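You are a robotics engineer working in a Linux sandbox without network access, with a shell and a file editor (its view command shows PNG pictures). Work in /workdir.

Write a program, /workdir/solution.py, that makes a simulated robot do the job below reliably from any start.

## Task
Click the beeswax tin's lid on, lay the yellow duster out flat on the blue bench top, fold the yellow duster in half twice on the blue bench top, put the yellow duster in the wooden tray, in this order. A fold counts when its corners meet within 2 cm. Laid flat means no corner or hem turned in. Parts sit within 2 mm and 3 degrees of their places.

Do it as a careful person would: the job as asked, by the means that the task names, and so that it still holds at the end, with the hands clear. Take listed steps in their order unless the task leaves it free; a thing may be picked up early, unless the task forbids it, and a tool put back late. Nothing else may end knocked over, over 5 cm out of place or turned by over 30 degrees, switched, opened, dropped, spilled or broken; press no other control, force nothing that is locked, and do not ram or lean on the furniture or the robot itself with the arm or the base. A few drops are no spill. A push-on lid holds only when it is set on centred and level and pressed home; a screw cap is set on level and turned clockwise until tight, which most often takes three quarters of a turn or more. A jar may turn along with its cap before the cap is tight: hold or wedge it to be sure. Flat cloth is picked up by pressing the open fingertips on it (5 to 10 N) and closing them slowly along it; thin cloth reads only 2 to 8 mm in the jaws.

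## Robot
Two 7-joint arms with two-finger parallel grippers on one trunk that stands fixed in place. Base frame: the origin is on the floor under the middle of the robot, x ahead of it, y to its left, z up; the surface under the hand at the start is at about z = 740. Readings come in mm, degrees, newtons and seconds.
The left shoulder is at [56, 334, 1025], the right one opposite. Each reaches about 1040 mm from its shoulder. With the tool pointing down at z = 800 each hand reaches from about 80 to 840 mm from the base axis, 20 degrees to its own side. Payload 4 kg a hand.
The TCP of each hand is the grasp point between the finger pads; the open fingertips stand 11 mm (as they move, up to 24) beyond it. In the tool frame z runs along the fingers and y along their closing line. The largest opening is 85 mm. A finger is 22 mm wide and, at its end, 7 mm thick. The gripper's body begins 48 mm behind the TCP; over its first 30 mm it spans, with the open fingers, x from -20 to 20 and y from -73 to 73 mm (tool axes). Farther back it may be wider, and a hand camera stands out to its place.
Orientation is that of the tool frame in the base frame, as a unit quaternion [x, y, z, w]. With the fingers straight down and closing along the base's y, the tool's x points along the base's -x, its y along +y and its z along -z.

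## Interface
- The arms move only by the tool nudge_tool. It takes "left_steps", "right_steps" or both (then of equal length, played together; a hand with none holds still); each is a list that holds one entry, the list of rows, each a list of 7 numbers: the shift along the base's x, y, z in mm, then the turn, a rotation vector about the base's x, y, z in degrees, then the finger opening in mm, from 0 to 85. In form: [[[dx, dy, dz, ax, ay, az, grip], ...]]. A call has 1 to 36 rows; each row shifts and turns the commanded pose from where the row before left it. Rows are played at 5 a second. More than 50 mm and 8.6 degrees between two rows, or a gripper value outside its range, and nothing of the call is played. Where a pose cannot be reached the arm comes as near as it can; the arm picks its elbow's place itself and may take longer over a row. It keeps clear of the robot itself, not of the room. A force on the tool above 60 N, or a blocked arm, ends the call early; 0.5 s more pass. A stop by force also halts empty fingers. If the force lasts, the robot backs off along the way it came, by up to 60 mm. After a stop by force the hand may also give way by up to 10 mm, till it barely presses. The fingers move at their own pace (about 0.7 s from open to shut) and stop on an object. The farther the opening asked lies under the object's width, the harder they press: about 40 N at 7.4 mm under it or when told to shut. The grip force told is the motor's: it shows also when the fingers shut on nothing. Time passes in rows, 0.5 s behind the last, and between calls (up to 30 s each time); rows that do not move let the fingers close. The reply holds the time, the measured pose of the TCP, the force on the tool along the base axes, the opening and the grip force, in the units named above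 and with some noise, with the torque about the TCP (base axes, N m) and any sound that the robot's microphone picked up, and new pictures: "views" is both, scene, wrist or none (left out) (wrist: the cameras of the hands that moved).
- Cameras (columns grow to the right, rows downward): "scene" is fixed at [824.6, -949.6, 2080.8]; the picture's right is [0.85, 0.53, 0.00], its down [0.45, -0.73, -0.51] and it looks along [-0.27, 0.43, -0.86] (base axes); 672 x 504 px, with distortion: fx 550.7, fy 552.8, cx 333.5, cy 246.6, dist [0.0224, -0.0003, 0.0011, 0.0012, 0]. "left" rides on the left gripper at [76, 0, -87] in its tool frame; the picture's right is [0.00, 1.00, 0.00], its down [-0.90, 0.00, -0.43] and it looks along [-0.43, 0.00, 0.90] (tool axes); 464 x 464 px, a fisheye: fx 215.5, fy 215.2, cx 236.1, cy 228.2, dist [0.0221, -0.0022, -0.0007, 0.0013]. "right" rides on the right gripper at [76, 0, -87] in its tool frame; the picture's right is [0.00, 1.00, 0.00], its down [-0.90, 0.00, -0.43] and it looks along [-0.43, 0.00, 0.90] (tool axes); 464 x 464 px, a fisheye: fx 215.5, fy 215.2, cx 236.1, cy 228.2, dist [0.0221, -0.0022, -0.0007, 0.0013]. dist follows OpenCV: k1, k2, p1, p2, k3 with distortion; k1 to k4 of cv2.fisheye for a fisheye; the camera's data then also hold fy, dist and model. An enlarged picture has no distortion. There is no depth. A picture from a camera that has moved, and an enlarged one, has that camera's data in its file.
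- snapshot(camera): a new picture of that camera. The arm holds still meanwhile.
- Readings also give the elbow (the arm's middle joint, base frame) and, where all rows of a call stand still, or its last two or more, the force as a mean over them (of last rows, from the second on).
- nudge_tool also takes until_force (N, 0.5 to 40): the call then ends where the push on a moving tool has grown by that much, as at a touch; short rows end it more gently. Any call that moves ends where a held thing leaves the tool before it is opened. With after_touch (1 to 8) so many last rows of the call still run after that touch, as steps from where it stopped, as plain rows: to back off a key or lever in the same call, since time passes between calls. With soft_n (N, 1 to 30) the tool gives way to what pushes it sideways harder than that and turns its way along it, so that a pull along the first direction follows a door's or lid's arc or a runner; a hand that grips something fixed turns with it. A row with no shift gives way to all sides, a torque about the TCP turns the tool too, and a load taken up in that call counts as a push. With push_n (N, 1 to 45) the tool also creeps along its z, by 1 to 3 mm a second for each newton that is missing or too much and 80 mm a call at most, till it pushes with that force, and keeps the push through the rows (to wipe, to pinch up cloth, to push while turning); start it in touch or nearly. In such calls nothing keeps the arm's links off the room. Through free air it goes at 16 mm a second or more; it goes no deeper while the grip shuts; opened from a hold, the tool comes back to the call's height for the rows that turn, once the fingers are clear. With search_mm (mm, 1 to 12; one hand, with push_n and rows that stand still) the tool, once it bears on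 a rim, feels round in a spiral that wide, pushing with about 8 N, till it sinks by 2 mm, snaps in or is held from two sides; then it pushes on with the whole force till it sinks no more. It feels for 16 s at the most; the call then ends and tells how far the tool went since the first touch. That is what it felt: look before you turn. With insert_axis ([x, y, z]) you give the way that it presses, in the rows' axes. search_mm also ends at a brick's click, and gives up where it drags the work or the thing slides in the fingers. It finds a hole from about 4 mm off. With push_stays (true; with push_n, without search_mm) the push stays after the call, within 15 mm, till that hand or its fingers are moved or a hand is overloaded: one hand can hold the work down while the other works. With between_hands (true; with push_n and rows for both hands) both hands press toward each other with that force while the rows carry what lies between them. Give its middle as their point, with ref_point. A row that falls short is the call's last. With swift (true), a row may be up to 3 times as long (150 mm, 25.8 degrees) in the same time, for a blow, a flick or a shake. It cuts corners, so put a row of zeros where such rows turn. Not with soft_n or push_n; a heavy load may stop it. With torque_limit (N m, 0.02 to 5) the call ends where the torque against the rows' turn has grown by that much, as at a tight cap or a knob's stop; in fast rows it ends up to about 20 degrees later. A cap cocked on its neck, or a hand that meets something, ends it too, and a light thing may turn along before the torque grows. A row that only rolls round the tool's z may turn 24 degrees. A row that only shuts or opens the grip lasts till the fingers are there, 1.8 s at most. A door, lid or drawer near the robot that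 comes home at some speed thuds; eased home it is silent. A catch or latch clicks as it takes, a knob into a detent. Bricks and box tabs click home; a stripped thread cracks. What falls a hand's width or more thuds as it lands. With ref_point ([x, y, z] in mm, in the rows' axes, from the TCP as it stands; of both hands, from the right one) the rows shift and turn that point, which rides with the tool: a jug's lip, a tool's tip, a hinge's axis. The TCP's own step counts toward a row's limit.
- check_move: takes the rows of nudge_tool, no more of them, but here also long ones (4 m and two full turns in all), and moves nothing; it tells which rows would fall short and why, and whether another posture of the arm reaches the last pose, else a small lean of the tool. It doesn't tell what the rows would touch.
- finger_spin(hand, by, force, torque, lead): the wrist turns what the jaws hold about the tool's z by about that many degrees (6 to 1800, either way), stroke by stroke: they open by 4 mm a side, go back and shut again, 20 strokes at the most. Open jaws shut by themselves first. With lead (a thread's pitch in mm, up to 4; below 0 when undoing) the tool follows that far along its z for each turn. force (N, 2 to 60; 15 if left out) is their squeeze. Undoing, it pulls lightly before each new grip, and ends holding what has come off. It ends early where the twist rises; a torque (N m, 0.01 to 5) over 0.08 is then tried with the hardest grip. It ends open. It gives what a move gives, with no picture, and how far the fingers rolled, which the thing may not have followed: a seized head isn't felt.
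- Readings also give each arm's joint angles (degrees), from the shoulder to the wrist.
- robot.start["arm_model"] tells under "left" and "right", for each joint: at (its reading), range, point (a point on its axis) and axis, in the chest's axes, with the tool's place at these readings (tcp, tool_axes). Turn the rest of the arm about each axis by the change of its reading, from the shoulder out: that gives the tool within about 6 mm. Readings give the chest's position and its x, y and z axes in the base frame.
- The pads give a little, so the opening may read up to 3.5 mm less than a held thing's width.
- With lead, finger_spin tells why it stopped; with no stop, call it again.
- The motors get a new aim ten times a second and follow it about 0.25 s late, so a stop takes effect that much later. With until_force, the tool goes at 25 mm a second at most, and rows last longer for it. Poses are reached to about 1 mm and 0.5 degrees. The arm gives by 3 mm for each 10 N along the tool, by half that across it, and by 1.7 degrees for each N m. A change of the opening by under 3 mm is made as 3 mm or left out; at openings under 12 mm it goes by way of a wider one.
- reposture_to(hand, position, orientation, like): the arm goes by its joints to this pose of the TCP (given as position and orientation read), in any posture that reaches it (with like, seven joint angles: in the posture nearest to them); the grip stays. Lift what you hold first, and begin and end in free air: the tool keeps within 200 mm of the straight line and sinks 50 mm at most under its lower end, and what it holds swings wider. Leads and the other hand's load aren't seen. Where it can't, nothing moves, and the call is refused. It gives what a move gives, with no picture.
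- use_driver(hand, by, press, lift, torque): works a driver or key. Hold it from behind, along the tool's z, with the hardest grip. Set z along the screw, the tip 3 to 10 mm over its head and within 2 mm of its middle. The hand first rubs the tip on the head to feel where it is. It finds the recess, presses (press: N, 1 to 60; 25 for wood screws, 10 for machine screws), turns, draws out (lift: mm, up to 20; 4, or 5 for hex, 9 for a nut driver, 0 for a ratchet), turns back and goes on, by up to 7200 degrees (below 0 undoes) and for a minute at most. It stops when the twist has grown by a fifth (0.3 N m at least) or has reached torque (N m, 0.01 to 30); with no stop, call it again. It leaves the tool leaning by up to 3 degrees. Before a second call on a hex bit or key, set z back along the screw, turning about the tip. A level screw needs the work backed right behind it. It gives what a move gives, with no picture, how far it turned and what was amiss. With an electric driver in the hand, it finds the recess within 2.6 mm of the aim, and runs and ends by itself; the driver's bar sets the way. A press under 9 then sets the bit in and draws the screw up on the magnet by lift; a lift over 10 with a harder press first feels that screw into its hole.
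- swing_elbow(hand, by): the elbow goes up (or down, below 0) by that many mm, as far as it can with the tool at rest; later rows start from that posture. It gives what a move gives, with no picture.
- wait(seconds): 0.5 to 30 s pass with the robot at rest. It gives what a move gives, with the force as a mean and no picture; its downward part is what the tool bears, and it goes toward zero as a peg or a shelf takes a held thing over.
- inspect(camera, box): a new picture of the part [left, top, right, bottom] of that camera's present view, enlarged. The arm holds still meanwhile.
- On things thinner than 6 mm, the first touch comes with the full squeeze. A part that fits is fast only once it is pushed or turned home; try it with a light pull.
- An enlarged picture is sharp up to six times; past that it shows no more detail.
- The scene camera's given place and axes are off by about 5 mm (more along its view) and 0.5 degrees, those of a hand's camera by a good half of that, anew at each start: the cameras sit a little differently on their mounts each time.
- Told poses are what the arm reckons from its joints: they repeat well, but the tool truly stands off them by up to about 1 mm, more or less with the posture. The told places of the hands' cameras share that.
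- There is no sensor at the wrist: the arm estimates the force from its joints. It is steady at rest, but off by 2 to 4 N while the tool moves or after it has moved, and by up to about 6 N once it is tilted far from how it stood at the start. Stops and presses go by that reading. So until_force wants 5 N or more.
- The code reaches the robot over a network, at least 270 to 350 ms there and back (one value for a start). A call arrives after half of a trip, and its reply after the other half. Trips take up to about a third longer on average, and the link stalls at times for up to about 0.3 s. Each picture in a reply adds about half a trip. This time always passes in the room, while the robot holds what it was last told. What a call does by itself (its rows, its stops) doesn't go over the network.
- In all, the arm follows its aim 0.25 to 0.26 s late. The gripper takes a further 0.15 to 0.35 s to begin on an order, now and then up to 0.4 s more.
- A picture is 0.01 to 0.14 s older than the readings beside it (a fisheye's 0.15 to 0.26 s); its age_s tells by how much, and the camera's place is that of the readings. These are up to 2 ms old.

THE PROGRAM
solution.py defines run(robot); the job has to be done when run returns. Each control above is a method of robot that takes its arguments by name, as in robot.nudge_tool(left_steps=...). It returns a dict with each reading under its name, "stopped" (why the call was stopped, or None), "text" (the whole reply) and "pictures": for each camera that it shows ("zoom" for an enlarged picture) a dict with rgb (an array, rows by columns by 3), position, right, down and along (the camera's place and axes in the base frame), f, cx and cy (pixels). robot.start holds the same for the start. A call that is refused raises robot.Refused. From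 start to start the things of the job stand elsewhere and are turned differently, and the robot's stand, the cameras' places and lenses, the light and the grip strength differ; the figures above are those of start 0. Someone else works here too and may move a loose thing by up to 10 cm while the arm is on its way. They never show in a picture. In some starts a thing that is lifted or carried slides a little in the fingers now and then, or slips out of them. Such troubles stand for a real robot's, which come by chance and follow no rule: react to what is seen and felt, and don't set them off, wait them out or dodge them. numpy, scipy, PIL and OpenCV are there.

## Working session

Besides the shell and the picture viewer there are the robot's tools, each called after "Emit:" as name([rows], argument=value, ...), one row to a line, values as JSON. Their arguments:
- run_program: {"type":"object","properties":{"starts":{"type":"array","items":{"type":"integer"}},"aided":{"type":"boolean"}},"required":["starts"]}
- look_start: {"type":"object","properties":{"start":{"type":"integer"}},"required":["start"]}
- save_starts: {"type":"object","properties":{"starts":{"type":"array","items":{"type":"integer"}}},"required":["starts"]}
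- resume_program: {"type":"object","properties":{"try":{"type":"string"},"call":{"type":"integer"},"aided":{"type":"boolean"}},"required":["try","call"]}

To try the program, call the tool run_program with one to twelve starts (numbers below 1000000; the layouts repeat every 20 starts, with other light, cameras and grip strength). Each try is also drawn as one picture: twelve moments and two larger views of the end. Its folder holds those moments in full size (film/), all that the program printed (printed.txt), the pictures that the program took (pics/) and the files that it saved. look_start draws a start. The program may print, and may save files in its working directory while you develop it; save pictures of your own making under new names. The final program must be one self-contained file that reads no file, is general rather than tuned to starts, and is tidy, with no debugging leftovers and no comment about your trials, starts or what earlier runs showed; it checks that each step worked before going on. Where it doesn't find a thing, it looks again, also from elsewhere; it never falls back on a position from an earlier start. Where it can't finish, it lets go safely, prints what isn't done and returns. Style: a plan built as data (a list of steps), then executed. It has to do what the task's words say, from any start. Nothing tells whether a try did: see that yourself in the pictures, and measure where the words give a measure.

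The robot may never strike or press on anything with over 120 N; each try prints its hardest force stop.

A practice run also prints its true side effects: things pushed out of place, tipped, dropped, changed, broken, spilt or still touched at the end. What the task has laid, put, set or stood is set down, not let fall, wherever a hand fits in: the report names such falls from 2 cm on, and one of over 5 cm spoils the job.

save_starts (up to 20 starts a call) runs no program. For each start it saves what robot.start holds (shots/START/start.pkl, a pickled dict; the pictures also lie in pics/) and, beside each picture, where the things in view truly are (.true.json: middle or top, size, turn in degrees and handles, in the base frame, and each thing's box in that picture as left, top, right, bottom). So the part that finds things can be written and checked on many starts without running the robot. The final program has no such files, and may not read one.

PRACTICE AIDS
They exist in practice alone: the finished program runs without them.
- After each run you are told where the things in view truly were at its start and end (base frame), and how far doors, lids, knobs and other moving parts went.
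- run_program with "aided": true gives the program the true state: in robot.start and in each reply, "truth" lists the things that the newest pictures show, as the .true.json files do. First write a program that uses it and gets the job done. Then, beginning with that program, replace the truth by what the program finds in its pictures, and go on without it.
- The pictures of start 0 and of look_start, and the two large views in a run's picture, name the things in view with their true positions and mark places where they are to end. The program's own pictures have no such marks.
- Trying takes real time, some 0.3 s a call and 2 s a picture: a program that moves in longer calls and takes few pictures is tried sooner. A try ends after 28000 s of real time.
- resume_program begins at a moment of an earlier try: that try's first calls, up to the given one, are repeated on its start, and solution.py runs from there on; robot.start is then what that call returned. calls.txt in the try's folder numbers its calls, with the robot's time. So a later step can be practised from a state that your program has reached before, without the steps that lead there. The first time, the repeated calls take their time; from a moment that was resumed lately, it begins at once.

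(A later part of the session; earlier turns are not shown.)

```bash
cd /workdir/dev; python3 sm.py '054_start*' | cut -c1-170
```

```text
===== 054_start76
 1 #51 t77 A0.23 h0.51 000 fl[58] s194,168,114,176 | o0.21 [108,145,103,123,73,226] => tip tn92 g2.2/40
 2 #70 t113 A0.48 h0.46 000 fl[] s417,44,350,161 | o0.44 [292,161,258,131,132,418] => pair270 tn14 g3.3/12 2.2/41 taut290
 3 #89 t150 A0.74 h0.75 000 fl[] s334,278,332,175 | o0.69 [328,108,305,313,245,408] => pair289 tn28 g2.2/40 2.2/41 taut289 FWD
 4 #110 t185 A0.86 h0.74 000 fl[] s338,271,334,270 | o0.82 [331,278,331,277,433,431] => slide_in tn0 (rp)
 5 #126 t212 A1.07 h1.00 100 fl[] s334,336,338,342 | o1.0 [333,337,334,335,474,472] => fold_once tn-0 g2.2/41 2.2/40
 6 #146 t249 A0.57 h0.69 000 fl[19] s337,166,345,194 | o0.54 [332,69,339,22,361,310] => pair290 tn1 g2.2/40 4.1/41 taut290
 7 #166 t285 A0.58 h0.62 000 fl[50,40] s274,119,345,292 | o0.53 [328,263,306,24,314,307] => pair233 tn63 g1.9/41 2.2/41 taut225
 8 #187 t330 A0.86 h0.53 000 fl[36] s299,303,306,305 | o0.8 [270,261,267,264,379,372] => pair233 tn-87 g3.0/9 2.2/40 taut228 FWD (rp)
 9 #211 t377 A0.81 h0.62 000 fl[33] s301,261,336,275 | o0.78 [335,289,262,289,401,426] => slide_in tn0
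10 #225 t396 A0.98 h0.82 000 fl[33] s303,325,340,339 | o0.92 [336,322,267,337,430,460] => pair290 tn90 g2.2/41 2.2/41 taut290 FWD (rp)
11 #248 t442 A0.87 h0.73 000 fl[] s336,273,338,271 | o0.82 [278,333,284,332,434,436] => slide_in tn0
12 #262 t461 A1.08 h1.00 100 fl[] s334,340,338,338 | o0.99 [335,334,337,333,473,474] => fold_once tn0 g2.2/41 2.2/41
13 #282 t498 A0.54 h0.68 010 fl[] s343,168,339,170 | o0.5 [1,336,3,335,337,334] => fold_again tn-90 g3.7/41 3.7/41 (rp)
14 #301 t543 A0.27 h0.53 001 fl[] s170,159,166,167 | o0.26 [7,5,3,14,12,8] => put_away tn-85 g14.1/34
15 #317 t570 A0.24 h0.56 001 fl[] s136,161,164,170 | o0.23 [4,4,5,5,4,3] IN TRAY IN TRAY => tip tn45 g1.9/41 !once more (rp)
16 #338 t620 A0.45 h0.59 000 fl[86,67,44,19,16] s220,247,100,311 | o0.42 [80,106,165,150,107,220] => pair117 tn-53 g24.8/0 28.1/0 !the pinch did not take the cloth well
17 #354 t647 A0.40 h0.56 000 fl[80,59,43,12] s198,236,91,303 | o0.37 [78,95,154,145,89,214] => pair130 tn5 g3.0/14 2.2/41 taut170 (rp)
18 #377 t703 A0.77 h0.71 000 fl[33] s273,342,209,307 | o0.72 [315,108,318,205,335,363] => pair261 tn88 g2.2/8 2.2/41 taut255 FWD
19 #397 t740 A0.88 h0.77 000 fl[] s333,280,339,275 | o0.85 [316,301,336,285,440,436] => slide_in tn0
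20 #411 t759 A1.08 h1.00 100 fl[] s331,340,340,337 | o1.0 [321,326,336,337,476,457] => fold_once tn-1 g2.2/41 2.2/41
21 #429 t790 A0.54 h0.68 010 fl[11] s341,169,338,163 | o0.51 [323,27,336,2,337,322] => fold_again tn-91 g3.7/41 3.3/42
22 #444 t827 A0.28 h0.54 001 fl[10] s170,158,161,176 | o0.26 [26,19,11,5,9,29] => put_away tn-82 g4.1/41
23 #461 t860 A0.26 h0.55 001 fl[] s166,158,163,170 | o0.24 [9,4,9,1,8,10] IN TRAY IN TRAY
===== 054_start77
 1 #54 t82 A0.23 h0.52 000 fl[58] s176,167,127,163 | o0.21 [88,154,88,131,83,215] => tip tn110 g2.7/21
 2 #71 t116 A0.38 h0.31 000 fl[71,50,37,28] s329,158,334,63 | o0.34 [278,284,81,113,50,360] => tip tn-5 g2.3/22 (rp)
 3 #90 t161 A0.45 h0.30 000 fl[53] s370,129,311,55 | o0.42 [270,112,174,140,314,147] => tip tn-105 g3.0/22
 4 #107 t196 A0.38 h0.61 000 fl[38,32,22] s330,132,300,62 | o0.35 [287,318,36,86,122,309] => pair173 tn-5 g3.0/22 13.3/20 taut178
 5 #126 t236 A0.46 h0.63 000 fl[54,16] s294,267,298,48 | o0.42 [309,247,54,208,233,288] => pair184 tn-51 g1.5/22 6.8/3 taut275 LEFT
 6 #152 t298 A0.40 h0.51 000 fl[59,36,35,30] s101,352,68,418 | o0.37 [82,233,189,315,169,393] => pair216 tn-67 g1.9/22 3.4/22 taut253
 7 #171 t342 A0.97 h0.75 000 fl[35] s339,286,336,306 | o0.89 [264,272,268,330,386,415] => pair290 tn1 g2.3/22 2.3/22 taut290 FWD
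 8 #192 t380 A0.88 h0.74 000 fl[] s338,277,341,278 | o0.82 [280,325,287,326,429,435] => slide_in tn0
 9 #206 t398 A1.09 h1.00 100 fl[] s339,340,341,346 | o0.98 [337,332,333,331,474,468] => fold_once tn-0 g2.3/22 2.7/8
10 #224 t434 A0.55 h0.68 010 fl[] s343,168,342,170 | o0.51 [3,336,11,332,337,331] => fold_again tn-90 g4.2/22 4.2/22
11 #239 t472 A0.27 h0.53 001 fl[] s170,160,169,168 | o0.26 [4,5,14,13,9,12] => put_away tn-95 g11.0/22
12 #255 t502 A0.25 h0.55 001 fl[17] s151,157,166,173 | o0.25 [2,3,20,20,4,20] IN TRAY IN TRAY IN TRAY
13 #264 t516 A0.25 h0.55 001 fl[17] s152,157,167,172 | o0.25 [2,3,20,20,4,20] IN TRAY IN TRAY => square tn-4
14 #275 t532 A0.26 h0.54 001 fl[] s151,163,161,170 | o0.25 [1,4,11,12,4,11] IN TRAY => tip tn45 g1.9/22 !once more
15 #296 t575 A0.42 h0.53 000 fl[62,19] s280,160,135,244 | o0.39 [187,68,149,169,140,215] => pair157 tn67 g1.9/22 2.3/22 slack290
16 #315 t619 A0.94 h0.74 000 fl[47] s337,290,342,305 | o0.86 [321,248,326,272,435,394] => pair289 tn-3 g2.3/22 2.3/21 taut289 FWD
17 #336 t656 A0.88 h0.74 000 fl[] s340,267,328,275 | o0.82 [313,278,327,287,440,412] => slide_in tn0
18 #350 t675 A1.09 h1.00 100 fl[] s339,328,332,342 | o0.98 [316,314,331,332,473,439] => pair285 tn91 g8.7/21 2.3/22 taut285 FWD
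19 #370 t711 A0.86 h0.74 000 fl[] s337,255,337,275 | o0.83 [280,321,269,332,426,426] => slide_in tn0
20 #384 t730 A1.10 h1.00 100 fl[] s334,339,341,341 | o1.0 [336,331,335,333,477,467] => fold_once tn3 g2.3/22 1.9/21
21 #404 t767 A0.53 h0.68 000 fl[17,10] s340,148,343,169 | o0.5 [29,333,20,333,351,315] => pair290 tn-1 g5.7/17 2.7/22 taut290
22 #424 t804 A0.55 h0.54 000 fl[69] s319,171,357,131 | o0.5 [20,329,215,248,340,230]
===== 054_start78
 1 #52 t76 A0.21 h0.57 000 fl[52,15] s184,145,131,110 | o0.21 [123,158,63,66,73,180] => tip tn110 g3.2/31
 2 #69 t110 A0.42 h0.36 000 fl[] s360,88,386,66 | o0.42 [296,196,237,152,125,430] => pair222 tn14 g2.9/9 2.9/30 taut251
 3 #90 t153 A0.60 h0.65 000 fl[] s294,269,319,154 | o0.58 [277,95,306,298,187,375] => pair225 tn24 g2.5/30 2.9/9 taut225 (rp)
 4 #111 t200 A0.89 h0.77 000 fl[33] s321,293,318,311 | o0.88 [308,302,322,264,421,422] => pair261 tn4 g2.5/31 3.2/31 taut258 FWD
 5 #133 t237 A0.79 h0.75 000 fl[] s326,247,329,262 | o0.81 [334,281,322,278,435,427] => slide_in tn0
 6 #147 t254 A1.02 h1.00 100 fl[] s326,329,327,329 | o1.0 [335,334,332,334,473,472] => fold_once tn3 g2.9/9 2.5/30
 7 #165 t288 A0.51 h0.68 010 fl[] s331,164,330,163 | o0.51 [336,4,334,9,339,331] => fold_again tn-89 g3.6/31 4.3/31
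 8 #180 t320 A0.26 h0.56 001 fl[25,22] s163,159,165,153 | o0.26 [38,6,36,10,43,32] => tip tn30 g24.8/0 !the pinch did not take the cloth well
 9 #194 t344 A0.26 h0.56 001 fl[23,21,17] s181,139,163,157 | o0.26 [37,4,29,19,40,26] => tip tn-65 g2.5/31
10 #214 t381 A0.54 h0.67 000 fl[] s325,127,410,87 | o0.52 [266,310,120,188,80,428] => pair137 tn52 g2.9/31 2.2/31 taut115
11 #234 t422 A0.81 h0.74 000 fl[61] s300,250,316,273 | o0.79 [201,303,243,232,330,359] => pair253 tn10 g2.5/31 2.5/31 slack290
12 #255 t470 A0.90 h0.75 000 fl[33] s322,299,330,288 | o0.9 [275,326,263,330,424,424] => pair281 tn3 g2.9/31 2.5/31 taut267 FWD
13 #277 t506 A0.81 h0.75 000 fl[] s321,269,329,254 | o0.83 [292,333,273,326,443,424] => slide_in tn0
14 #291 t523 A1.02 h1.00 100 fl[] s325,330,326,325 | o1.0 [336,334,333,332,476,469] => fold_once tn-3 g2.5/31 2.5/31
15 #311 t559 A0.51 h0.68 010 fl[] s332,165,330,160 | o0.51 [3,334,7,331,335,330] => fold_again tn-90 g4.0/31 4.0/31
16 #328 t596 A0.26 h0.55 001 fl[] s166,160,159,166 | o0.25 [3,9,5,16,12,13] => put_away tn-88 g8.3/29
17 #345 t626 A0.26 h0.54 001 fl[] s155,156,166,175 | o0.25 [2,9,3,12,11,10] IN TRAY IN TRAY
===== 054_start79
 1 #51 t78 A0.23 h0.36 000 fl[50,24] s169,176,124,151 | o0.21 [123,153,64,76,84,179] => tip tn89 g3.2/22
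 2 #68 t112 A0.59 h0.36 000 fl[] s352,170,344,172 | o0.55 [298,154,285,145,144,439] => pair113 tn-31 g2.8/22 2.4/22 taut112
 3 #89 t152 A0.56 h0.60 000 fl[98,29] s173,303,201,249 | o0.52 [71,146,271,158,205,205] => pair241 tn-87 g2.4/22 4.0/22 taut245
 4 #109 t196 A0.84 h0.54 000 fl[32,22] s290,303,304,303 | o0.8 [254,267,266,270,373,374] => pair229 tn87 g2.8/21 2.8/22 taut227 FWD !an arm fell short of its goal
===== 054_start80
 !the tin or its lid is not where it was s LEFT !the tin or its lid is not where it was s (rp) !the lid is nowhere to be seen
===== 054_start81
 1 #53 t80 A0.24 h0.48 000 fl[43] s205,163,132,164 | o0.22 [115,174,68,120,89,222] => tip tn108 g11.6/24
 2 #70 t114 A0.52 h0.52 000 fl[] s359,153,364,98 | o0.49 [234,230,206,205,17,437] => pair161 tn14 g2.9/8 2.3/24 taut156
 3 #89 t152 A0.91 h0.77 000 fl[] s331,305,332,235 | o0.84 [331,238,229,306,314,437] => pair285 tn0 g2.3/23 2.3/24 taut285 FWD
 4 #110 t190 A0.87 h0.74 000 fl[] s328,270,334,285 | o0.85 [322,288,330,282,428,438] => slide_in tn0
 5 #124 t210 A1.06 h1.00 100 fl[] s334,339,334,340 | o1.0 [332,338,332,335,473,472] => fold_once tn2 g2.3/24 2.9/9
 6 #142 t247 A0.53 h0.68 010 fl[] s338,166,335,170 | o0.5 [334,3,336,2,336,334] => fold_again tn-90 g4.1/24 4.3/24
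 7 #159 t284 A0.27 h0.52 001 fl[] s167,169,172,164 | o0.27 [10,10,2,3,4,10] => put_away tn-95 g8.4/22
 8 #175 t313 A0.26 h0.54 001 fl[] s161,153,168,171 | o0.24 [7,2,5,4,8,3] IN TRAY IN TRAY => tip tn45 g4.1/14 !once more
 9 #194 t349 A0.36 h0.54 000 fl[74] s253,157,268,136 | o0.34 [184,31,185,33,214,154] => pair153 tn-46 g4.1/24 3.5/24 taut139
10 #215 t392 A0.28 h0.28 000 fl[58] s235,139,230,114 | o0.27 [171,25,181,23,195,157] => tip tn125 g4.9/24
11 #234 t432 A0.38 h0.44 000 fl[67] s205,202,209,160 | o0.35 [217,128,165,50,132,264] => tip tn17 g9.9/21
12 #251 t463 A0.50 h0.36 000 fl[] s285,166,283,133 | o0.46 [256,126,177,21,161,276] => tip tn11 g2.3/24
13 #270 t496 A0.41 h0.60 000 fl[53,50] s286,92,301,158 | o0.37 [22,109,232,198,106,213] => pair201 tn-6 g4.3/24 9.6/19 taut254
14 #291 t545 A0.71 h0.60 000 fl[74] s294,287,330,183 | o0.65 [260,142,315,254,335,351] => pair241 tn20 g5.2/4 2.3/24 taut228 FWD
15 #315 t594 A0.82 h0.70 000 fl[] s307,274,326,265 | o0.8 [315,245,322,278,426,396] => slide_in tn0
16 #329 t614 A1.05 h1.00 100 fl[] s334,336,330,333 | o0.99 [332,333,322,333,468,466] => fold_once tn-3 g2.9/9 2.3/24
17 #347 t650 A0.53 h0.68 010 fl[] s338,168,339,167 | o0.49 [333,2,333,8,333,333] => fold_again tn-91 g13.3/23 4.3/24 (rp)
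18 #368 t698 A0.28 h0.53 001 fl[10,10] s176,164,167,170 | o0.27 [12,24,21,9,24,8] => tip tn-30 g2.3/24
19 #386 t731 A0.37 h0.55 000 fl[] s300,16,354,158 | o0.36 [168,120,217,56,268,129] => tip tn47 g2.9/24
20 #403 t763 A0.36 h0.54 000 fl[] s337,38,288,150 | o0.33 [115,278,266,86,324,39] => tip tn-26 g2.9/8
21 #420 t793 A0.38 h0.43 000 fl[] s326,186,320,45 | o0.36 [13,203,108,173,207,169] => tip tn120 g3.2/8
22 #437 t831 A0.51 h0.61 000 fl[16] s384,99,380,112 | o0.48 [239,185,247,217,421,85]
===== 054_start82
 !the tin or its lid is not where it was s
 1 #67 t101 A0.22 h0.42 000 fl[55,25] s190,172,102,172 | o0.21 [89,160,88,132,94,218] => tip tn-39 g3.2/42
 2 #86 t137 A0.64 h0.49 000 fl[] s244,306,344,162 | o0.61 [280,242,233,167,70,434] => pair173 tn9 g2.4/31 2.4/42 taut166
 3 #107 t177 A0.78 h0.60 000 fl[56] s322,304,242,294 | o0.75 [324,254,201,260,307,408] => pair281 tn-1 g2.4/42 2.4/43 taut274 FWD
 4 #129 t217 A0.81 h0.74 000 fl[] s326,261,329,262 | o0.81 [321,269,331,280,430,423] => slide_in tn0
 5 #143 t237 A1.04 h1.00 100 fl[] s331,331,329,335 | o0.99 [335,336,331,338,475,472] => fold_once tn-1 g2.4/42 2.4/43 (rp)
 6 #165 t289 A0.52 h0.69 010 fl[] s336,164,334,164 | o0.51 [333,5,337,2,337,333] => fold_again tn-91 g4.4/42 3.6/43
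 7 #182 t328 A0.27 h0.54 001 fl[] s167,168,160,172 | o0.25 [22,4,16,6,22,17] => put_away tn-98 g10.9/41
 8 #198 t358 A0.24 h0.55 001 fl[] s154,145,165,169 | o0.24 [12,5,10,4,9,12] IN TRAY IN TRAY => tip tn45 g2.0/42 !once more
 9 #217 t394 A0.40 h0.42 000 fl[68,50] s162,200,267,178 | o0.38 [167,145,86,149,121,229] => pair165 tn61 g2.4/43 2.4/43 taut253
10 #235 t435 A0.94 h0.99 000 fl[15,12] s334,303,316,304 | o0.92 [305,335,303,286,460,405] => pair289 tn7 g2.4/43 2.7/14 taut289 FWD
11 #256 t474 A0.82 h0.73 000 fl[13] s326,253,314,267 | o0.82 [278,328,257,305,438,388] => slide_in tn0
12 #270 t494 A1.03 h0.99 000 fl[20] s327,318,317,334 | o1.0 [334,333,304,300,475,420] => pair245 tn90 !stopped in row 6 (left hand): the arm wa (rp)
13 #281 t519 A1.03 h0.99 000 fl[20] s331,318,313,333 | o1.0 [334,333,304,300,475,420] => pair289 tn90 g2.4/43 2.4/43 taut289 FWD
14 #300 t555 A0.82 h0.76 000 fl[17] s327,261,321,252 | o0.81 [323,268,306,255,435,380] => slide_in tn0
15 #314 t574 A1.04 h1.00 000 fl[16] s328,334,336,306 | o1.0 [333,337,309,305,476,430] => pair290 tn-1 g2.4/42 2.7/9 taut290 FWD
16 #334 t609 A0.78 h0.75 000 fl[] s326,262,337,235 | o0.78 [336,291,310,240,446,385] => slide_in tn0
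17 #348 t629 A1.04 h1.00 100 fl[] s326,337,335,333 | o1.0 [337,337,330,337,478,469] => fold_once tn-4 g2.7/11 2.4/43 (rp)
18 #370 t679 A0.52 h0.68 010 fl[] s334,165,335,162 | o0.51 [337,2,326,13,338,325] => fold_again tn-91 g3.6/43 4.1/43
19 #387 t718 A0.28 h0.55 001 fl[10] s168,168,163,166 | o0.27 [22,5,15,24,23,11] => tip tn0 g2.7/43
20 #407 t756 A0.47 h0.56 000 fl[] s151,332,174,256 | o0.46 [211,31,254,27,240,226] => pair201 tn-69 g3.6/43 4.4/42 taut189
21 #430 t799 A0.42 h0.34 000 fl[] s335,92,337,130 | o0.41 [227,38,254,21,249,234] => tip tn19 g4.8/43
22 #448 t832 A0.31 h0.34 000 fl[47,47] s304,69,316,121 | o0.31 [256,73,206,68,196,274]
===== 054_start83
 1 #51 t78 A0.23 h0.50 000 fl[45,15] s170,170,109,193 | o0.22 [84,197,62,153,127,233] => tip tn98 g2.6/36
 2 #68 t113 A0.48 h0.45 000 fl[] s346,126,350,130 | o0.45 [266,242,185,171,50,426] => pair121 tn47 g2.3/42 2.0/42 taut112 (rp)
 3 #88 t162 A0.66 h0.66 000 fl[] s216,307,167,352 | o0.6 [211,234,156,297,179,389] => pair173 tn-12 g2.6/10 2.6/10 slack290
 4 #109 t206 A0.95 h0.75 000 fl[34] s338,303,334,303 | o0.89 [329,269,334,271,432,423] => pair290 tn-1 g2.6/10 2.3/42 taut290 FWD
 5 #130 t244 A0.86 h0.74 000 fl[] s335,272,334,273 | o0.83 [333,281,331,281,438,432] => slide_in tn0
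 6 #144 t263 A1.07 h1.00 100 fl[] s335,337,338,338 | o1.0 [335,336,332,336,474,472] => fold_once tn0 g2.3/42 2.3/42
 7 #164 t302 A0.54 h0.68 010 fl[] s341,167,338,168 | o0.51 [338,2,333,4,337,334] => fold_again tn-90 g7.3/5 7.3/5
 8 #183 t355 A0.26 h0.54 001 fl[] s170,159,163,164 | o0.26 [6,11,6,9,13,9] => put_away tn-90 g5.9/42
 9 #202 t389 A0.26 h0.56 001 fl[30,20,10,10,9] s154,173,165,172 | o0.24 [3,5,21,18,5,16] IN TRAY IN TRAY IN TRAY
10 #211 t403 A0.26 h0.55 001 fl[30,20] s151,174,168,173 | o0.24 [3,5,21,18,5,16] IN TRAY IN TRAY => square tn-1
11 #222 t419 A0.26 h0.54 001 fl[26,10,10] s151,176,161,165 | o0.24 [1,2,12,10,3,10] IN TRAY => tip tn45 g2.0/42 !once more
12 #241 t457 A0.50 h0.50 000 fl[89,60] s179,253,277,175 | o0.46 [82,181,186,157,171,232] => pair133 tn-63 g3.3/42 4.0/42 taut116
13 #260 t496 A0.43 h0.74 000 fl[54,52] s173,234,205,158 | o0.41 [153,169,113,200,255,194] => pair129 tn29 g2.3/42 2.0/42 taut236
14 #281 t542 A0.88 h0.98 000 fl[19] s338,292,276,304 | o0.83 [307,234,262,336,410,388] => pair290 tn-8 g2.3/42 2.3/42 taut290 FWD
15 #302 t578 A0.87 h0.74 000 fl[] s332,274,324,267 | o0.84 [276,310,292,329,435,418] => slide_in tn0
16 #316 t598 A1.06 h1.00 100 fl[] s338,334,328,330 | o1.0 [323,319,332,334,472,453] => fold_once tn-1 g2.3/42 2.3/41
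17 #336 t637 A0.54 h0.68 000 fl[15,9] s351,161,339,161 | o0.53 [21,326,17,332,346,312] => pair290 tn1 g2.3/42 2.6/42 taut290
18 #356 t674 A0.59 h0.65 000 fl[48,32] s268,133,340,269 | o0.56 [261,320,25,330,350,305] => pair217 tn59 g2.0/41 3.3/8 taut208
19 #377 t718 A0.88 h0.73 000 fl[42] s333,280,298,285 | o0.81 [246,240,327,290,392,382] => pair289 tn-1 g2.3/15 2.3/42 taut289 FWD
20 #396 t753 A0.87 h0.74 000 fl[] s337,264,331,275 | o0.83 [328,272,325,289,433,427] => slide_in tn0
21 #410 t774 A1.07 h1.00 100 fl[] s335,339,330,339 | o0.99 [330,334,332,336,476,466] => fold_once tn1 g2.3/18 2.3/42
22 #428 t810 A0.54 h0.68 010 fl[] s345,170,342,163 | o0.5 [336,5,331,9,339,328] => fold_again tn-90 g3.3/42 3.6/42
23 #445 t851 A0.28 h0.54 001 fl[] s171,164,164,169 | o0.27 [70,76,9,22,15,74] => put_away tn-92 g7.6/5
24 #465 t896 A0.28 h0.54 001 fl[18] s171,161,174,170 | o0.25 [73,70,13,5,15,75] IN TRAY IN TRAY IN TRAY => square tn3
25 #476 t914 A0.27 h0.53 001 fl[12,11,10,10,10] s174,162,165,173 | o0.25 [74,74,11,4,11,77] IN TRAY
===== 054_start84
 1 #51 t82 A0.23 h0.67 000 fl[55,38,22,14] s200,168,124,151 | o0.21 [112,167,74,136,89,229] => tip tn98 g2.7/36
 2 #68 t118 A0.36 h0.39 000 fl[66,13] s397,61,377,23 | o0.34 [233,280,113,155,58,385] => pair197 tn-2 g3.2/38 2.7/13 taut194
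 3 #88 t158 A0.66 h0.60 000 fl[] s249,294,263,249 | o0.62 [240,275,263,167,281,370] => pair233 tn99 g1.9/38 2.7/11 taut225 (rp)
 4 #113 t214 A0.95 h0.78 000 fl[] s332,304,337,304 | o0.89 [318,303,325,269,450,409] => pair237 tn89 g3.5/4 2.4/38 taut230 FWD
 5 #137 t263 A0.64 h0.63 000 fl[] s332,242,327,268 | o0.83 [270,322,302,327,430,432] => slide_in tn0
 6 #151 t284 A1.07 h1.00 100 fl[] s336,326,335,334 | o1.0 [324,323,336,333,476,454] => pair290 tn4 g2.7/11 2.7/38 taut290 FWD (rp)
 7 #173 t329 A0.79 h0.75 000 fl[9] s339,260,335,235 | o0.77 [264,318,274,333,432,412] => slide_in tn0
 8 #187 t348 A1.07 h0.99 100 fl[10] s321,341,335,331 | o1.0 [328,320,337,335,477,457] => pair289 tn-0 g2.7/15 2.4/38 taut289 FWD
 9 #210 t388 A0.80 h0.64 000 fl[] s331,241,330,229 | o0.83 [275,322,299,327,436,428] => slide_in tn0
10 #224 t407 A1.06 h0.97 000 fl[] s332,326,334,327 | o1.0 [325,322,337,336,478,455] => pair289 tn3 g2.7/9 2.4/38 taut289 FWD
11 #244 t442 A0.81 h0.59 000 fl[11] s334,255,330,234 | o0.79 [264,322,295,319,437,409] => slide_in tn0 !something hard lies under the fingers
12 #257 t459 A0.82 h0.61 000 fl[10] s332,246,331,258 | o0.79 [264,322,295,319,437,409] => slide_in tn0 !something hard lies under the fingers
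13 #270 t474 A0.82 h0.61 000 fl[10] s330,245,331,262 | o0.79 [264,322,295,319,437,409] => slide_in tn0 !something hard lies under the fingers
14 #283 t489 A0.81 h0.58 000 fl[11] s330,254,331,241 | o0.79 [264,322,295,319,437,409] => slide_in tn0 !something hard lies under the fingers
15 #296 t505 A0.82 h0.65 000 fl[11] s332,243,331,262 | o0.79 [264,322,295,319,437,409] => slide_in tn0 !something hard lies under the fingers
16 #309 t521 A0.82 h0.62 000 fl[11] s330,247,331,259 | o0.79 [264,322,295,319,437,409] => slide_in tn0 !something hard lies under the fingers
17 #322 t537 A0.82 h0.55 000 fl[11] s327,253,331,247 | o0.79 [264,322,295,319,437,409] => slide_in tn0 !something hard lies under the fingers
18 #335 t552 A0.82 h0.58 000 fl[10] s334,254,331,257 | o0.79 [264,322,295,319,437,409] => slide_in tn0 !something hard lies under the fingers
19 #348 t569 A0.81 h0.62 000 fl[11] s332,244,331,258 | o0.79 [264,322,295,319,437,409] => slide_in tn0 !something hard lies under the fingers
20 #361 t583 A0.82 h0.64 000 fl[11] s332,245,331,259 | o0.79 [264,322,295,319,437,409] => slide_in tn0 !something hard lies under the fingers
21 #374 t598 A0.81 h0.55 000 fl[11] s329,254,331,241 | o0.79 [264,322,295,319,437,409] => slide_in tn0 !something hard lies under the fingers
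22 #387 t614 A0.82 h0.63 000 fl[11] s329,245,331,261 | o0.79 [264,322,295,319,437,409] => slide_in tn0 !something hard lies under the fingers
23 #400 t630 A0.81 h0.55 000 fl[11] s328,252,331,241 | o0.79 [264,322,295,319,437,409] => slide_in tn0 !something hard lies under the fingers
24 #413 t645 A0.81 h0.57 000 fl[11] s330,253,331,242 | o0.79 [264,322,295,319,437,409] => slide_in tn0 !something hard lies under the fingers
25 #426 t661 A0.82 h0.57 000 fl[10] s334,253,331,256 | o0.79 [264,322,295,319,437,409] => slide_in tn0 !something hard lies under the fingers
26 #439 t678 A0.82 h0.63 000 fl[11] s332,243,331,258 | o0.79 [264,322,295,319,437,409] => slide_in tn0 !something hard lies under the fingers
27 #452 t694 A0.81 h0.57 000 fl[10] s332,251,331,240 | o0.79 [264,322,295,319,437,409] => slide_in tn0 !something hard lies under the fingers
28 #465 t709 A0.81 h0.56 000 fl[11] s332,253,331,238 | o0.79 [264,322,295,319,437,409] => slide_in tn0 !something hard lies under the fingers
29 #478 t725 A0.82 h0.63 000 fl[11] s333,244,331,262 | o0.79 [264,322,295,319,437,409] => slide_in tn0 !something hard lies under the fingers
30 #491 t740 A0.82 h0.67 000 fl[11] s333,244,331,278 | o0.79 [264,322,295,319,437,409] => slide_in tn0 !something hard lies under the fingers
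31 #504 t756 A0.81 h0.62 000 fl[11] s333,242,331,260 | o0.79 [264,322,295,319,437,409] => slide_in tn0 !something hard lies under the fingers
32 #517 t771 A0.82 h0.62 000 fl[10] s333,242,331,278 | o0.79 [264,322,295,319,437,409] => slide_in tn0 !something hard lies under the fingers
33 #530 t786 A0.81 h0.57 000 fl[11] s330,252,331,240 | o0.79 [264,322,295,319,437,409] => slide_in tn0 !something hard lies under the fingers
34 #543 t802 A0.80 h0.53 000 fl[11] s327,254,331,239 | o0.79 [264,322,295,319,437,409]
===== 054_start85
 1 #54 t85 A0.22 h0.41 000 fl[49,26] s191,140,117,153 | o0.22 [108,161,99,126,79,224] => tip tn88 g3.2/43
 2 #71 t117 A0.51 h0.33 000 fl[] s351,124,402,58 | o0.48 [259,250,180,172,12,430] => tip tn0 g3.2/10
 3 #88 t152 A0.58 h0.48 000 fl[103,65] s317,209,422,48 | o0.55 [143,175,249,287,38,414] => pair148 tn-41 g25.6/0 27.6/0 !the pinch did not take the cloth well
 4 #102 t174 A0.57 h0.49 000 fl[104,85,65] s383,154,326,63 | o0.54 [133,157,244,280,39,390] => pair240 tn20 g2.4/43 2.8/9 taut260
 5 #121 t214 A0.67 h0.58 000 fl[11] s274,237,310,284 | o0.64 [206,219,281,294,288,404] => pair209 tn-6 g2.0/43 2.4/43 taut204
 6 #144 t258 A0.85 h0.75 000 fl[53] s326,263,323,296 | o0.81 [217,306,265,323,418,371] => pair281 tn-6 g2.4/43 2.4/43 taut276 FWD
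 7 #166 t298 A0.85 h0.75 000 fl[] s325,265,330,273 | o0.85 [277,329,287,320,435,425] => slide_in tn0
 8 #180 t319 A1.04 h1.00 100 fl[] s329,331,329,335 | o1.0 [332,330,334,328,472,465] => fold_once tn1 g2.4/43 2.4/43
 9 #198 t350 A0.53 h0.68 010 fl[] s338,165,334,164 | o0.49 [2,335,6,331,337,329] => fold_again tn90 g6.0/5 3.6/43
10 #218 t402 A0.27 h0.55 001 fl[13] s166,173,162,158 | o0.26 [14,9,15,7,17,15] => put_away tn-97 g6.4/31
11 #238 t446 A0.26 h0.56 001 fl[24] s174,149,153,173 | o0.25 [5,7,25,21,8,24] IN TRAY IN TRAY IN TRAY
12 #247 t459 A0.26 h0.56 001 fl[24] s174,150,156,171 | o0.25 [5,7,25,21,8,24] IN TRAY IN TRAY => square tn4
13 #258 t476 A0.26 h0.55 001 fl[18,10] s168,159,154,172 | o0.25 [2,7,15,16,6,17] IN TRAY IN TRAY => square tn-0
14 #269 t490 A0.26 h0.56 001 fl[] s162,160,150,173 | o0.25 [3,6,8,9,4,10] IN TRAY => tip tn45 g2.0/43 !once more
15 #288 t531 A0.37 h0.64 000 fl[66,62,50,49] s306,97,226,178 | o0.36 [66,77,160,159,48,223] => pair193 tn-34 g3.6/42 2.0/43 taut211
16 #311 t584 A0.54 h0.57 000 fl[47,31,12] s208,275,215,228 | o0.52 [179,175,255,190,295,263] => pair210 tn102 g1.6/43 2.4/43 taut245
17 #332 t631 A0.73 h0.55 000 fl[56] s254,264,326,280 | o0.69 [196,232,274,249,246,403] => pair201 tn-84 g2.4/44 2.4/14 taut195
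18 #353 t673 A0.90 h0.74 000 fl[60] s334,249,323,294 | o0.86 [260,245,245,335,339,419] => pair290 tn4 g2.4/43 2.4/43 taut290 FWD
19 #374 t713 A0.86 h0.75 000 fl[] s325,281,329,273 | o0.85 [290,331,284,323,439,431] => slide_in tn0
20 #388 t734 A1.04 h1.00 100 fl[] s326,333,333,335 | o1.0 [335,333,336,329,474,468] => fold_once tn-1 g2.4/43 2.4/43
21 #408 t774 A0.52 h0.68 010 fl[] s338,167,335,166 | o0.5 [5,334,5,332,337,329] => fold_again tn-88 g3.6/43 3.6/43
22 #425 t815 A0.28 h0.53 001 fl[] s163,169,163,174 | o0.27 [4,22,10,17,26,13]
===== 054_start86
 1 #55 t76 A0.25 h0.48 000 fl[65,46,27,22,16] s166,179,131,178 | o0.23 [76,154,95,153,89,227] => tip tn106 g2.5/32
 2 #74 t112 A0.50 h0.39 000 fl[89] s361,183,446,4 | o0.46 [301,316,135,137,36,435] => pair184 tn-21 g24.8/0 27.5/0 !the pinch did not take the cloth well
 3 #88 t132 A0.49 h0.39 000 fl[91] s349,175,157,324 | o0.46 [292,308,121,121,37,411] => pair113 tn-55 g2.8/33 2.5/33 taut112
 4 #107 t169 A0.64 h0.72 000 fl[30,21] s219,305,276,254 | o0.6 [298,134,267,253,359,315] => pair237 tn88 g2.0/33 2.5/33 taut230
 5 #128 t210 A0.95 h0.82 000 fl[] s336,308,314,316 | o0.87 [328,277,277,308,424,415] => pair285 tn-0 g2.5/33 2.5/33 taut285 FWD
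 6 #149 t247 A0.85 h0.74 000 fl[] s330,269,338,269 | o0.83 [329,276,330,276,433,426] => slide_in tn0
 7 #163 t265 A1.07 h1.00 100 fl[] s338,339,338,339 | o1.0 [335,336,331,332,473,470] => fold_once tn0 g2.5/33 2.5/33
 8 #181 t296 A0.54 h0.68 010 fl[] s342,168,339,167 | o0.52 [336,2,334,4,336,334] => fold_again tn-89 g7.5/3 3.2/33
 9 #200 t346 A0.26 h0.54 001 fl[] s167,152,161,167 | o0.25 [19,5,2,12,14,7] => put_away tn-97 g7.2/29
10 #217 t376 A0.24 h0.54 001 fl[36,29,28] s140,173,148,165 | o0.23 [35,28,4,7,10,30] IN TRAY IN TRAY IN TRAY
11 #226 t389 A0.24 h0.54 001 fl[37,30,28] s142,171,151,163 | o0.23 [35,28,4,7,10,30] IN TRAY IN TRAY => square tn-3
12 #237 t405 A0.24 h0.53 001 fl[36,29,23] s143,169,155,162 | o0.23 [27,25,5,4,9,26] IN TRAY IN TRAY => square tn-2
13 #248 t420 A0.24 h0.53 001 fl[31,24,20] s143,169,154,161 | o0.23 [26,21,8,4,12,25] IN TRAY IN TRAY => square tn-2
14 #259 t436 A0.25 h0.53 001 fl[] s147,178,154,163 | o0.23 [17,6,8,3,11,14] IN TRAY => tip tn-165 g2.8/33 !once more
15 #278 t472 A0.30 h0.51 000 fl[69,10,10] s225,80,252,143 | o0.28 [136,52,146,18,138,138] => tip tn20 g2.8/10
16 #295 t503 A0.45 h0.87 000 fl[37,26] s305,72,325,159 | o0.42 [104,122,311,281,162,360] => pair213 tn-15 g3.5/33 6.8/25 taut212
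17 #314 t540 A0.43 h0.59 000 fl[64,44] s224,266,328,84 | o0.41 [180,79,285,221,212,317] => pair166 tn44 g2.8/11 1.5/33 slack290
18 #333 t583 A0.80 h0.98 000 fl[12] s325,254,340,222 | o0.75 [297,224,323,248,423,352] => pair281 tn7 g2.5/32 2.8/8 taut290 FWD
19 #353 t616 A0.84 h0.73 000 fl[] s330,270,332,256 | o0.8 [313,269,324,273,432,403] => slide_in tn0
20 #367 t636 A1.07 h1.00 100 fl[] s330,336,335,334 | o1.0 [318,327,329,332,471,452] => fold_once tn-2 g2.5/32 2.5/33
21 #387 t673 A0.54 h0.68 010 fl[] s341,162,344,167 | o0.53 [332,7,330,11,339,323] => fold_again tn-91 g4.5/30 3.5/33 (rp)
22 #408 t725 A0.28 h0.55 001 fl[15] s157,170,167,171 | o0.27 [12,5,17,17,8,21] => tip tn130 g3.2/8
23 #426 t758 A0.57 h0.53 000 fl[48,45] s343,94,370,138 | o0.52 [143,180,209,273,140,377] => pair196 tn-8 g1.5/33 3.2/9 taut249
24 #448 t800 A0.50 h0.81 000 fl[97] s333,244,280,75 | o0.46 [136,236,322,254,106,166]
===== 054_start87
 1 #54 t80 A0.23 h0.48 000 fl[54,18] s160,186,126,141 | o0.22 [112,166,67,72,83,181] => tip tn-75 g2.9/35 (rp)
 2 #73 t124 A0.38 h0.42 000 fl[16] s351,80,334,139 | o0.37 [110,226,83,258,178,289] => tip tn118 g2.4/35
 3 #92 t159 A0.40 h0.29 000 fl[] s284,67,317,78 | o0.37 [68,183,45,226,184,223] => tip tn-82 g1.9/11
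 4 #109 t194 A0.41 h0.39 000 fl[12] s300,134,308,73 | o0.39 [40,232,92,269,255,258] => pair122 tn-20 g2.4/14 2.9/35 taut176
 5 #128 t243 A0.66 h0.85 000 fl[44,13] s210,335,252,191 | o0.64 [247,222,94,335,348,279] => pair290 tn-62 g2.4/35 2.4/34 taut290
 6 #147 t282 A0.93 h0.75 000 fl[32] s314,293,334,288 | o0.89 [245,304,261,325,421,384] => pair273 tn-3 g2.4/34 2.4/35 taut247 FWD
 7 #169 t320 A0.83 h0.80 000 fl[] s325,272,330,264 | o0.82 [301,291,287,330,436,417] => slide_in tn0
 8 #183 t340 A1.03 h0.98 000 fl[21] s290,333,334,333 | o0.99 [301,289,332,333,472,411] => pair241 tn88 g2.9/9 2.4/34 taut230 FWD
 9 #203 t380 A0.84 h0.73 000 fl[] s323,250,337,270 | o0.81 [313,262,333,285,432,409] => slide_in tn0
10 #217 t399 A1.03 h0.99 000 fl[] s328,313,337,335 | o0.99 [324,308,334,335,471,448] => pair269 tn1 g2.4/34 2.4/35 taut253 FWD
11 #239 t439 A0.82 h0.76 000 fl[] s332,250,334,267 | o0.82 [323,272,332,288,438,423] => slide_in tn0
12 #253 t459 A1.05 h1.00 100 fl[] s336,333,334,334 | o1.0 [330,327,334,334,472,465] => fold_once tn3 g2.4/35 2.4/34
13 #273 t498 A0.53 h0.68 010 fl[] s339,165,335,164 | o0.53 [332,19,335,2,337,330] => fold_again tn-89 g3.6/35 3.6/35
14 #288 t536 A0.27 h0.53 001 fl[10] s166,156,166,172 | o0.27 [26,19,19,3,21,24] => put_away tn-87 g4.1/34
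15 #305 t568 A0.26 h0.55 001 fl[19,10,10] s159,156,162,171 | o0.24 [31,25,13,5,11,28] IN TRAY IN TRAY IN TRAY
16 #314 t582 A0.26 h0.55 001 fl[19,10] s156,156,164,170 | o0.24 [31,25,13,5,11,28] IN TRAY IN TRAY => square tn-2
17 #325 t598 A0.26 h0.54 001 fl[10,10] s153,158,161,172 | o0.24 [27,23,11,5,8,24] IN TRAY => tip tn45 g2.4/13 !once more
18 #344 t636 A0.46 h0.59 000 fl[69,19] s310,115,262,248 | o0.44 [195,150,179,213,192,306] => pair184 tn-29 g3.1/11 2.9/35 taut172
19 #365 t679 A0.75 h0.67 000 fl[66] s263,330,211,293 | o0.73 [181,323,201,310,347,390] => pair229 tn99 g2.4/34 2.4/35 taut213 FWD
20 #388 t721 A0.75 h0.75 000 fl[] s327,264,329,218 | o0.75 [251,329,275,322,407,427] => slide_in tn0
21 #402 t741 A1.04 h1.00 100 fl[] s326,336,334,329 | o1.0 [331,334,336,330,472,469] => fold_once tn-7 g2.4/35 2.4/35
22 #420 t777 A0.52 h0.68 010 fl[10,10] s331,161,335,166 | o0.51 [3,336,8,326,333,329] => fold_again tn-93 g3.6/35 3.1/35 (rp)
23 #441 t829 A0.28 h0.54 001 fl[16,10,10] s160,165,166,181 | o0.28 [2,32,17,17,33,16]
```

```bash
cd /workdir; grep -v '^\[view_from\]' runs/054_start80/log.txt | cut -c1-250 | head -60; ls runs/054_start80/pics | head -80
```

```text
[reposture] t=7.6 #1 real=5314 l:[349.8, 380.3, 1032.5] F[1.3, -3.4, -0.4] T[0.45, 0.24, 0.1] g85.1/0.0 r:[455.1, -63.2, 985.8] F[0.6, 0.4, 0.4] T[-0.18, 0.14, 0.08] g85.1/0.0 [-20   0  -9 109   0  71  10] [ 20  27 -22  84  10  70 137]
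   REPOSTURE left
[reposture] t=16.3 #3 real=5328 l:[349.9, 380.1, 1033.5] F[0.8, -1.1, 0.0] T[0.16, 0.34, -0.02] g85.1/0.0 r:[350.3, -300.1, 1032.6] F[0.8, 0.2, 1.8] T[-0.04, 0.16, -0.08] g85.1/0.0 [-19   0  -9 109   0  71  10] [  2  -1  -3 110   0  71  -5]
   REPOSTURE right
   BENCH 234.0 [-652.  540.] {'left': array([1. , 1.1, 1.3]), 'right': array([1. , 1. , 1.1])} {'name': 'blue bench top', 'top': [528.0, -60.0, 740.0], 'size': [1180.0, 580.0], 'yaw': -90.0}
   TINLOOK {'tin': array([344., 337.]), 'lid': array([352.5, 337. ])} true ([400.0, 65.0, 754.0], 0) ([342.0, 334.0, 745.0], 0)
   CALIB left [-2.1 -2.3  0. ]
   SIGHT lettered True [343.1 335.6] true ([342.0, 334.0, 745.0], 0)
[take_lid] t=51.8 #31 real=5402 l:[342.9, 335.0, 788.7] F[-0.5, -0.6, -1.1] T[0.14, 0.02, 0.06] g78.5/0.1 r:[399.9, -479.4, 1052.9] F[0.8, -1.2, 1.2] T[-0.12, 0.21, 0.11] g85.1/0.1 [ 23  30  32 137 -42  23 -46] [-21   9   3  95   0  76   1]
[take_lid] t=53.8 #32 real=5404 l:[343.3, 336.6, 761.4] F[0.5, 0.7, -0.1] T[-0.02, 0.15, 0.18] g78.5/0.1 r:[399.9, -479.4, 1052.9] F[0.8, -1.2, 1.2] T[-0.12, 0.22, 0.11] g85.1/0.0 [ 16  34  23 138 -50  16 -39] [-21   9   3  95   0  76   1]
[take_lid] t=55.8 #33 real=5407 l:[343.3, 336.4, 761.6] F[0.5, 0.6, 0.1] T[-0.01, 0.15, 0.19] g59.1/17.3 r:[399.9, -479.4, 1052.9] F[0.8, -1.2, 1.3] T[-0.12, 0.22, 0.12] g85.1/0.1 [ 16  34  23 138 -50  16 -39] [-21   9   3  95   0  76   1]
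   SEAT [0.8 1.2 0. ]
[close] t=58.1 #36 real=5415 l:[343.0, 335.9, 801.4] F[2.7, 0.4, -2.3] T[-0.03, 0.65, 0.32] g59.1/16.9 r:[399.9, -479.4, 1052.9] F[0.8, -0.8, 1.5] T[-0.13, 0.28, 0.19] g85.1/0.1 [ 26  28  36 136 -39  26 -48] [-21   9   3  95   0  76   1]
   SETBACK <run_path>.Setback: the tin or its lid is not where it was seen
[make_safe] t=61.0 #39 real=5421 l:[345.8, 241.3, 808.3] F[1.7, -0.2, -1.9] T[0.07, 0.35, 0.12] g59.1/17.2 r:[400.3, -481.0, 1053.2] F[0.7, -0.1, 0.7] T[-0.13, 0.24, 0.17] g85.1/0.2 [ 47  28  39 133 -37  29 -69] [-21   9   3  96   0  75   0]
[make_safe] t=63.8 #40 real=5427 l:[345.6, 241.8, 763.4] F[1.4, -1.4, -0.2] T[0.22, 0.34, 0.04] g59.1/17.3 r:[400.3, -481.1, 1053.2] F[0.6, -0.1, 0.7] T[-0.13, 0.24, 0.16] g85.1/0.0 [ 37  35  27 135 -49  20 -58] [-21   9   3  96   0  75   0]
[make_safe] t=65.3 #41 real=5430 l:[345.7, 241.7, 763.5] F[1.3, -1.3, -0.3] T[0.22, 0.32, 0.03] g84.5/0.0 r:[400.3, -481.1, 1053.2] F[0.7, -0.1, 0.6] T[-0.14, 0.23, 0.16] g85.1/0.1 [ 37  34  27 135 -49  20 -58] [-21   9   3  96   0  75   0]
[make_safe] t=66.7 #42 real=5432 l:[345.7, 241.2, 873.4] F[2.8, 0.4, -1.3] T[-0.08, 0.63, 0.15] g84.5/0.0 r:[400.4, -481.0, 1053.2] F[0.7, -0.2, 1.0] T[-0.1, 0.37, 0.08] g85.1/0.0 [ 58  19  52 129 -24  41 -80] [-21   9   3  96   0  75   0]
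   TINLOOK {'tin': array([349.2, 242.5]), 'lid': array([355.5, 241.8])} true ([400.0, 65.0, 754.0], 0) ([346.0, 239.0, 745.0], 0)
   CALIB left [-2.1 -2.3  0. ]
   SIGHT lettered True [376.8 174.4] true ([375.0, 173.0, 745.0], 0)
[take_lid] t=86.8 #56 real=5471 l:[376.9, 175.2, 787.9] F[-0.4, 0.5, -2.3] T[0.07, 0.21, 0.1] g78.5/0.1 r:[400.0, -480.1, 1052.8] F[1.0, -1.0, 1.1] T[-0.04, 0.22, -0.01] g85.1/0.1 [ 46  33  27 124 -30  28  30] [-21   9   3  95   0  76   0]
[take_lid] t=89.0 #57 real=5473 l:[376.9, 174.8, 763.1] F[1.4, 1.2, -1.1] T[-0.26, 0.33, -0.01] g78.5/0.2 r:[400.1, -480.0, 1052.8] F[1.0, -1.0, 1.2] T[-0.03, 0.22, -0.01] g85.1/0.1 [ 43  37  24 125 -35  24  34] [-21   9   3  95   0  76   0]
[take_lid] t=90.8 #58 real=5476 l:[377.0, 174.6, 763.4] F[1.4, 0.9, -0.7] T[-0.24, 0.34, 0.0] g59.7/17.1 r:[400.1, -480.0, 1052.8] F[1.0, -1.0, 1.2] T[-0.04, 0.21, -0.02] g85.1/0.1 [ 43  37  24 125 -35  24  34] [-21   9   3  95   0  76   0]
   SEAT [ 3.1 -1.8  0. ]
[close] t=93.1 #61 real=5483 l:[376.6, 174.5, 802.6] F[2.4, 1.2, -0.6] T[-0.2, 0.52, 0.15] g59.7/16.6 r:[400.1, -479.9, 1052.8] F[1.0, -1.4, 1.3] T[-0.05, 0.22, -0.01] g85.1/0.1 [ 48  32  30 124 -29  31  29] [-21   9   3  95   0  76   0]
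     > stopped in row 4 (left hand): the held thing left the tool; the commanded pose is now the measured one
   SETBACK <run_path>.Setback: the tin or its lid is not where it was seen
[make_safe] t=97.9 #65 real=5493 l:[284.9, 200.8, 916.0] F[0.3, 0.1, -1.3] T[0.07, 0.14, 0.07] g50.5/0.1 r:[400.1, -480.1, 1052.7] F[0.7, -1.0, 0.9] T[0.03, 0.23, 0.1] g85.1/0.1 [ 93   7  71 132  -9  46 -49] [-21   9   3  95   0  76   1]
[unwind] t=99.9 #66 real=5496 l:[400.7, 480.1, 1052.3] F[2.8, -0.1, 0.9] T[0.15, 0.45, 0.17] g85.1/0.0 r:[400.2, -480.2, 1053.9] F[0.6, -0.7, 1.1] T[-0.1, 0.26, 0.14] g85.1/0.1 [ 97 -22 101  97  22  80 -23] [-21   9   3  95   0  76   1]
[reposture] t=105.8 #67 real=5504 l:[399.4, 479.6, 1052.4] F[1.1, 0.2, 0.4] T[-0.14, 0.26, 0.13] g85.1/0.0 r:[400.2, -480.1, 1053.9] F[0.3, -1.1, 1.1] T[-0.18, 0.29, 0.12] g85.1/0.0 [-13   9  12  96  -2  76   2] [-21   9   3  95   0  76   1]
   REPOSTURE left
   TINLOOK {'tin': array([402.5,  64. ])} true ([400.0, 65.0, 754.0], 0) ([303.0, 195.0, 745.0], 0)
   SETBACK <run_path>.Setback: the lid is nowhere to be seen
   TINLOOK {'tin': array([402.5,  64. ])} true ([400.0, 65.0, 754.0], 0) ([303.0, 195.0, 745.0], 0)
   SETBACK <run_path>.Setback: the lid is nowhere to be seen
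   TINLOOK {'tin': array([403. ,  63.5])} true ([400.0, 65.0, 754.0], 0) ([303.0, 195.0, 745.0], 0)
   SETBACK <run_path>.Setback: the lid is nowhere to be seen
   TINLOOK {'tin': array([402.5,  64. ])} true ([400.0, 65.0, 754.0], 0) ([303.0, 195.0, 745.0], 0)
   SETBACK <run_path>.Setback: the lid is nowhere to be seen
   TINLOOK {'tin': array([403.5,  64.5])} true ([400.0, 65.0, 754.0], 0) ([303.0, 195.0, 745.0], 0)
   SETBACK <run_path>.Setback: the lid is nowhere to be seen
   TINLOOK {'tin': array([402.5,  64.8])} true ([400.0, 65.0, 754.0], 0) ([303.0, 195.0, 745.0], 0)
   SETBACK <run_path>.Setback: the lid is nowhere to be seen
   TINLOOK {'tin': array([402.5,  64. ])} true ([400.0, 65.0, 754.0], 0) ([303.0, 195.0, 745.0], 0)
[run] t=216.9 #138 real=5692 l:[401.9, 478.8, 1051.6] F[1.8, 1.0, -0.5] T[-0.03, 0.5, 0.07] g85.1/0.2 r:[399.9, -479.6, 1053.1] F[1.5, -0.4, 0.8] T[-0.12, 0.25, 0.02] g85.1/0.0 [ 20  12  54  96 -10  76  12] [-21   9   4  96  -1  75   1]
000_left.json
000_left.png
000_right.json
000_right.png
000_scene.json
000_scene.png
003_left.json
003_left.png
006_right.json
006_right.png
007_left.json
007_left.png
008_right.json
008_right.png
010_right.json
010_right.png
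013_left.json
013_left.png
015_left.json
015_left.png
018_left.json
018_left.png
020_left.json
020_left.png
023_left.json
023_left.png
024_zoom.json
024_zoom.png
026_left.json
026_left.png
027_zoom.json
027_zoom.png
030_left.json
030_left.png
031_zoom.json
031_zoom.png
033_left.json
033_left.png
036_left.json
036_left.png
037_zoom.json
037_zoom.png
042_left.json
042_left.png
043_zoom.json
043_zoom.png
046_left.json
046_left.png
054_left.json
054_left.png
057_left.json
057_left.png
059_left.json
059_left.png
062_left.json
062_left.png
064_left.json
064_left.png
067_left.json
067_left.png
068_zoom.json
068_zoom.png
073_left.json
073_left.png
074_zoom.json
074_zoom.png
079_left.json
079_left.png
085_left.json
085_left.png
087_left.json
087_left.png
090_left.json
090_left.png
092_left.json
092_left.png
094_left.json
094_left.png
097_left.json
097_left.png
```

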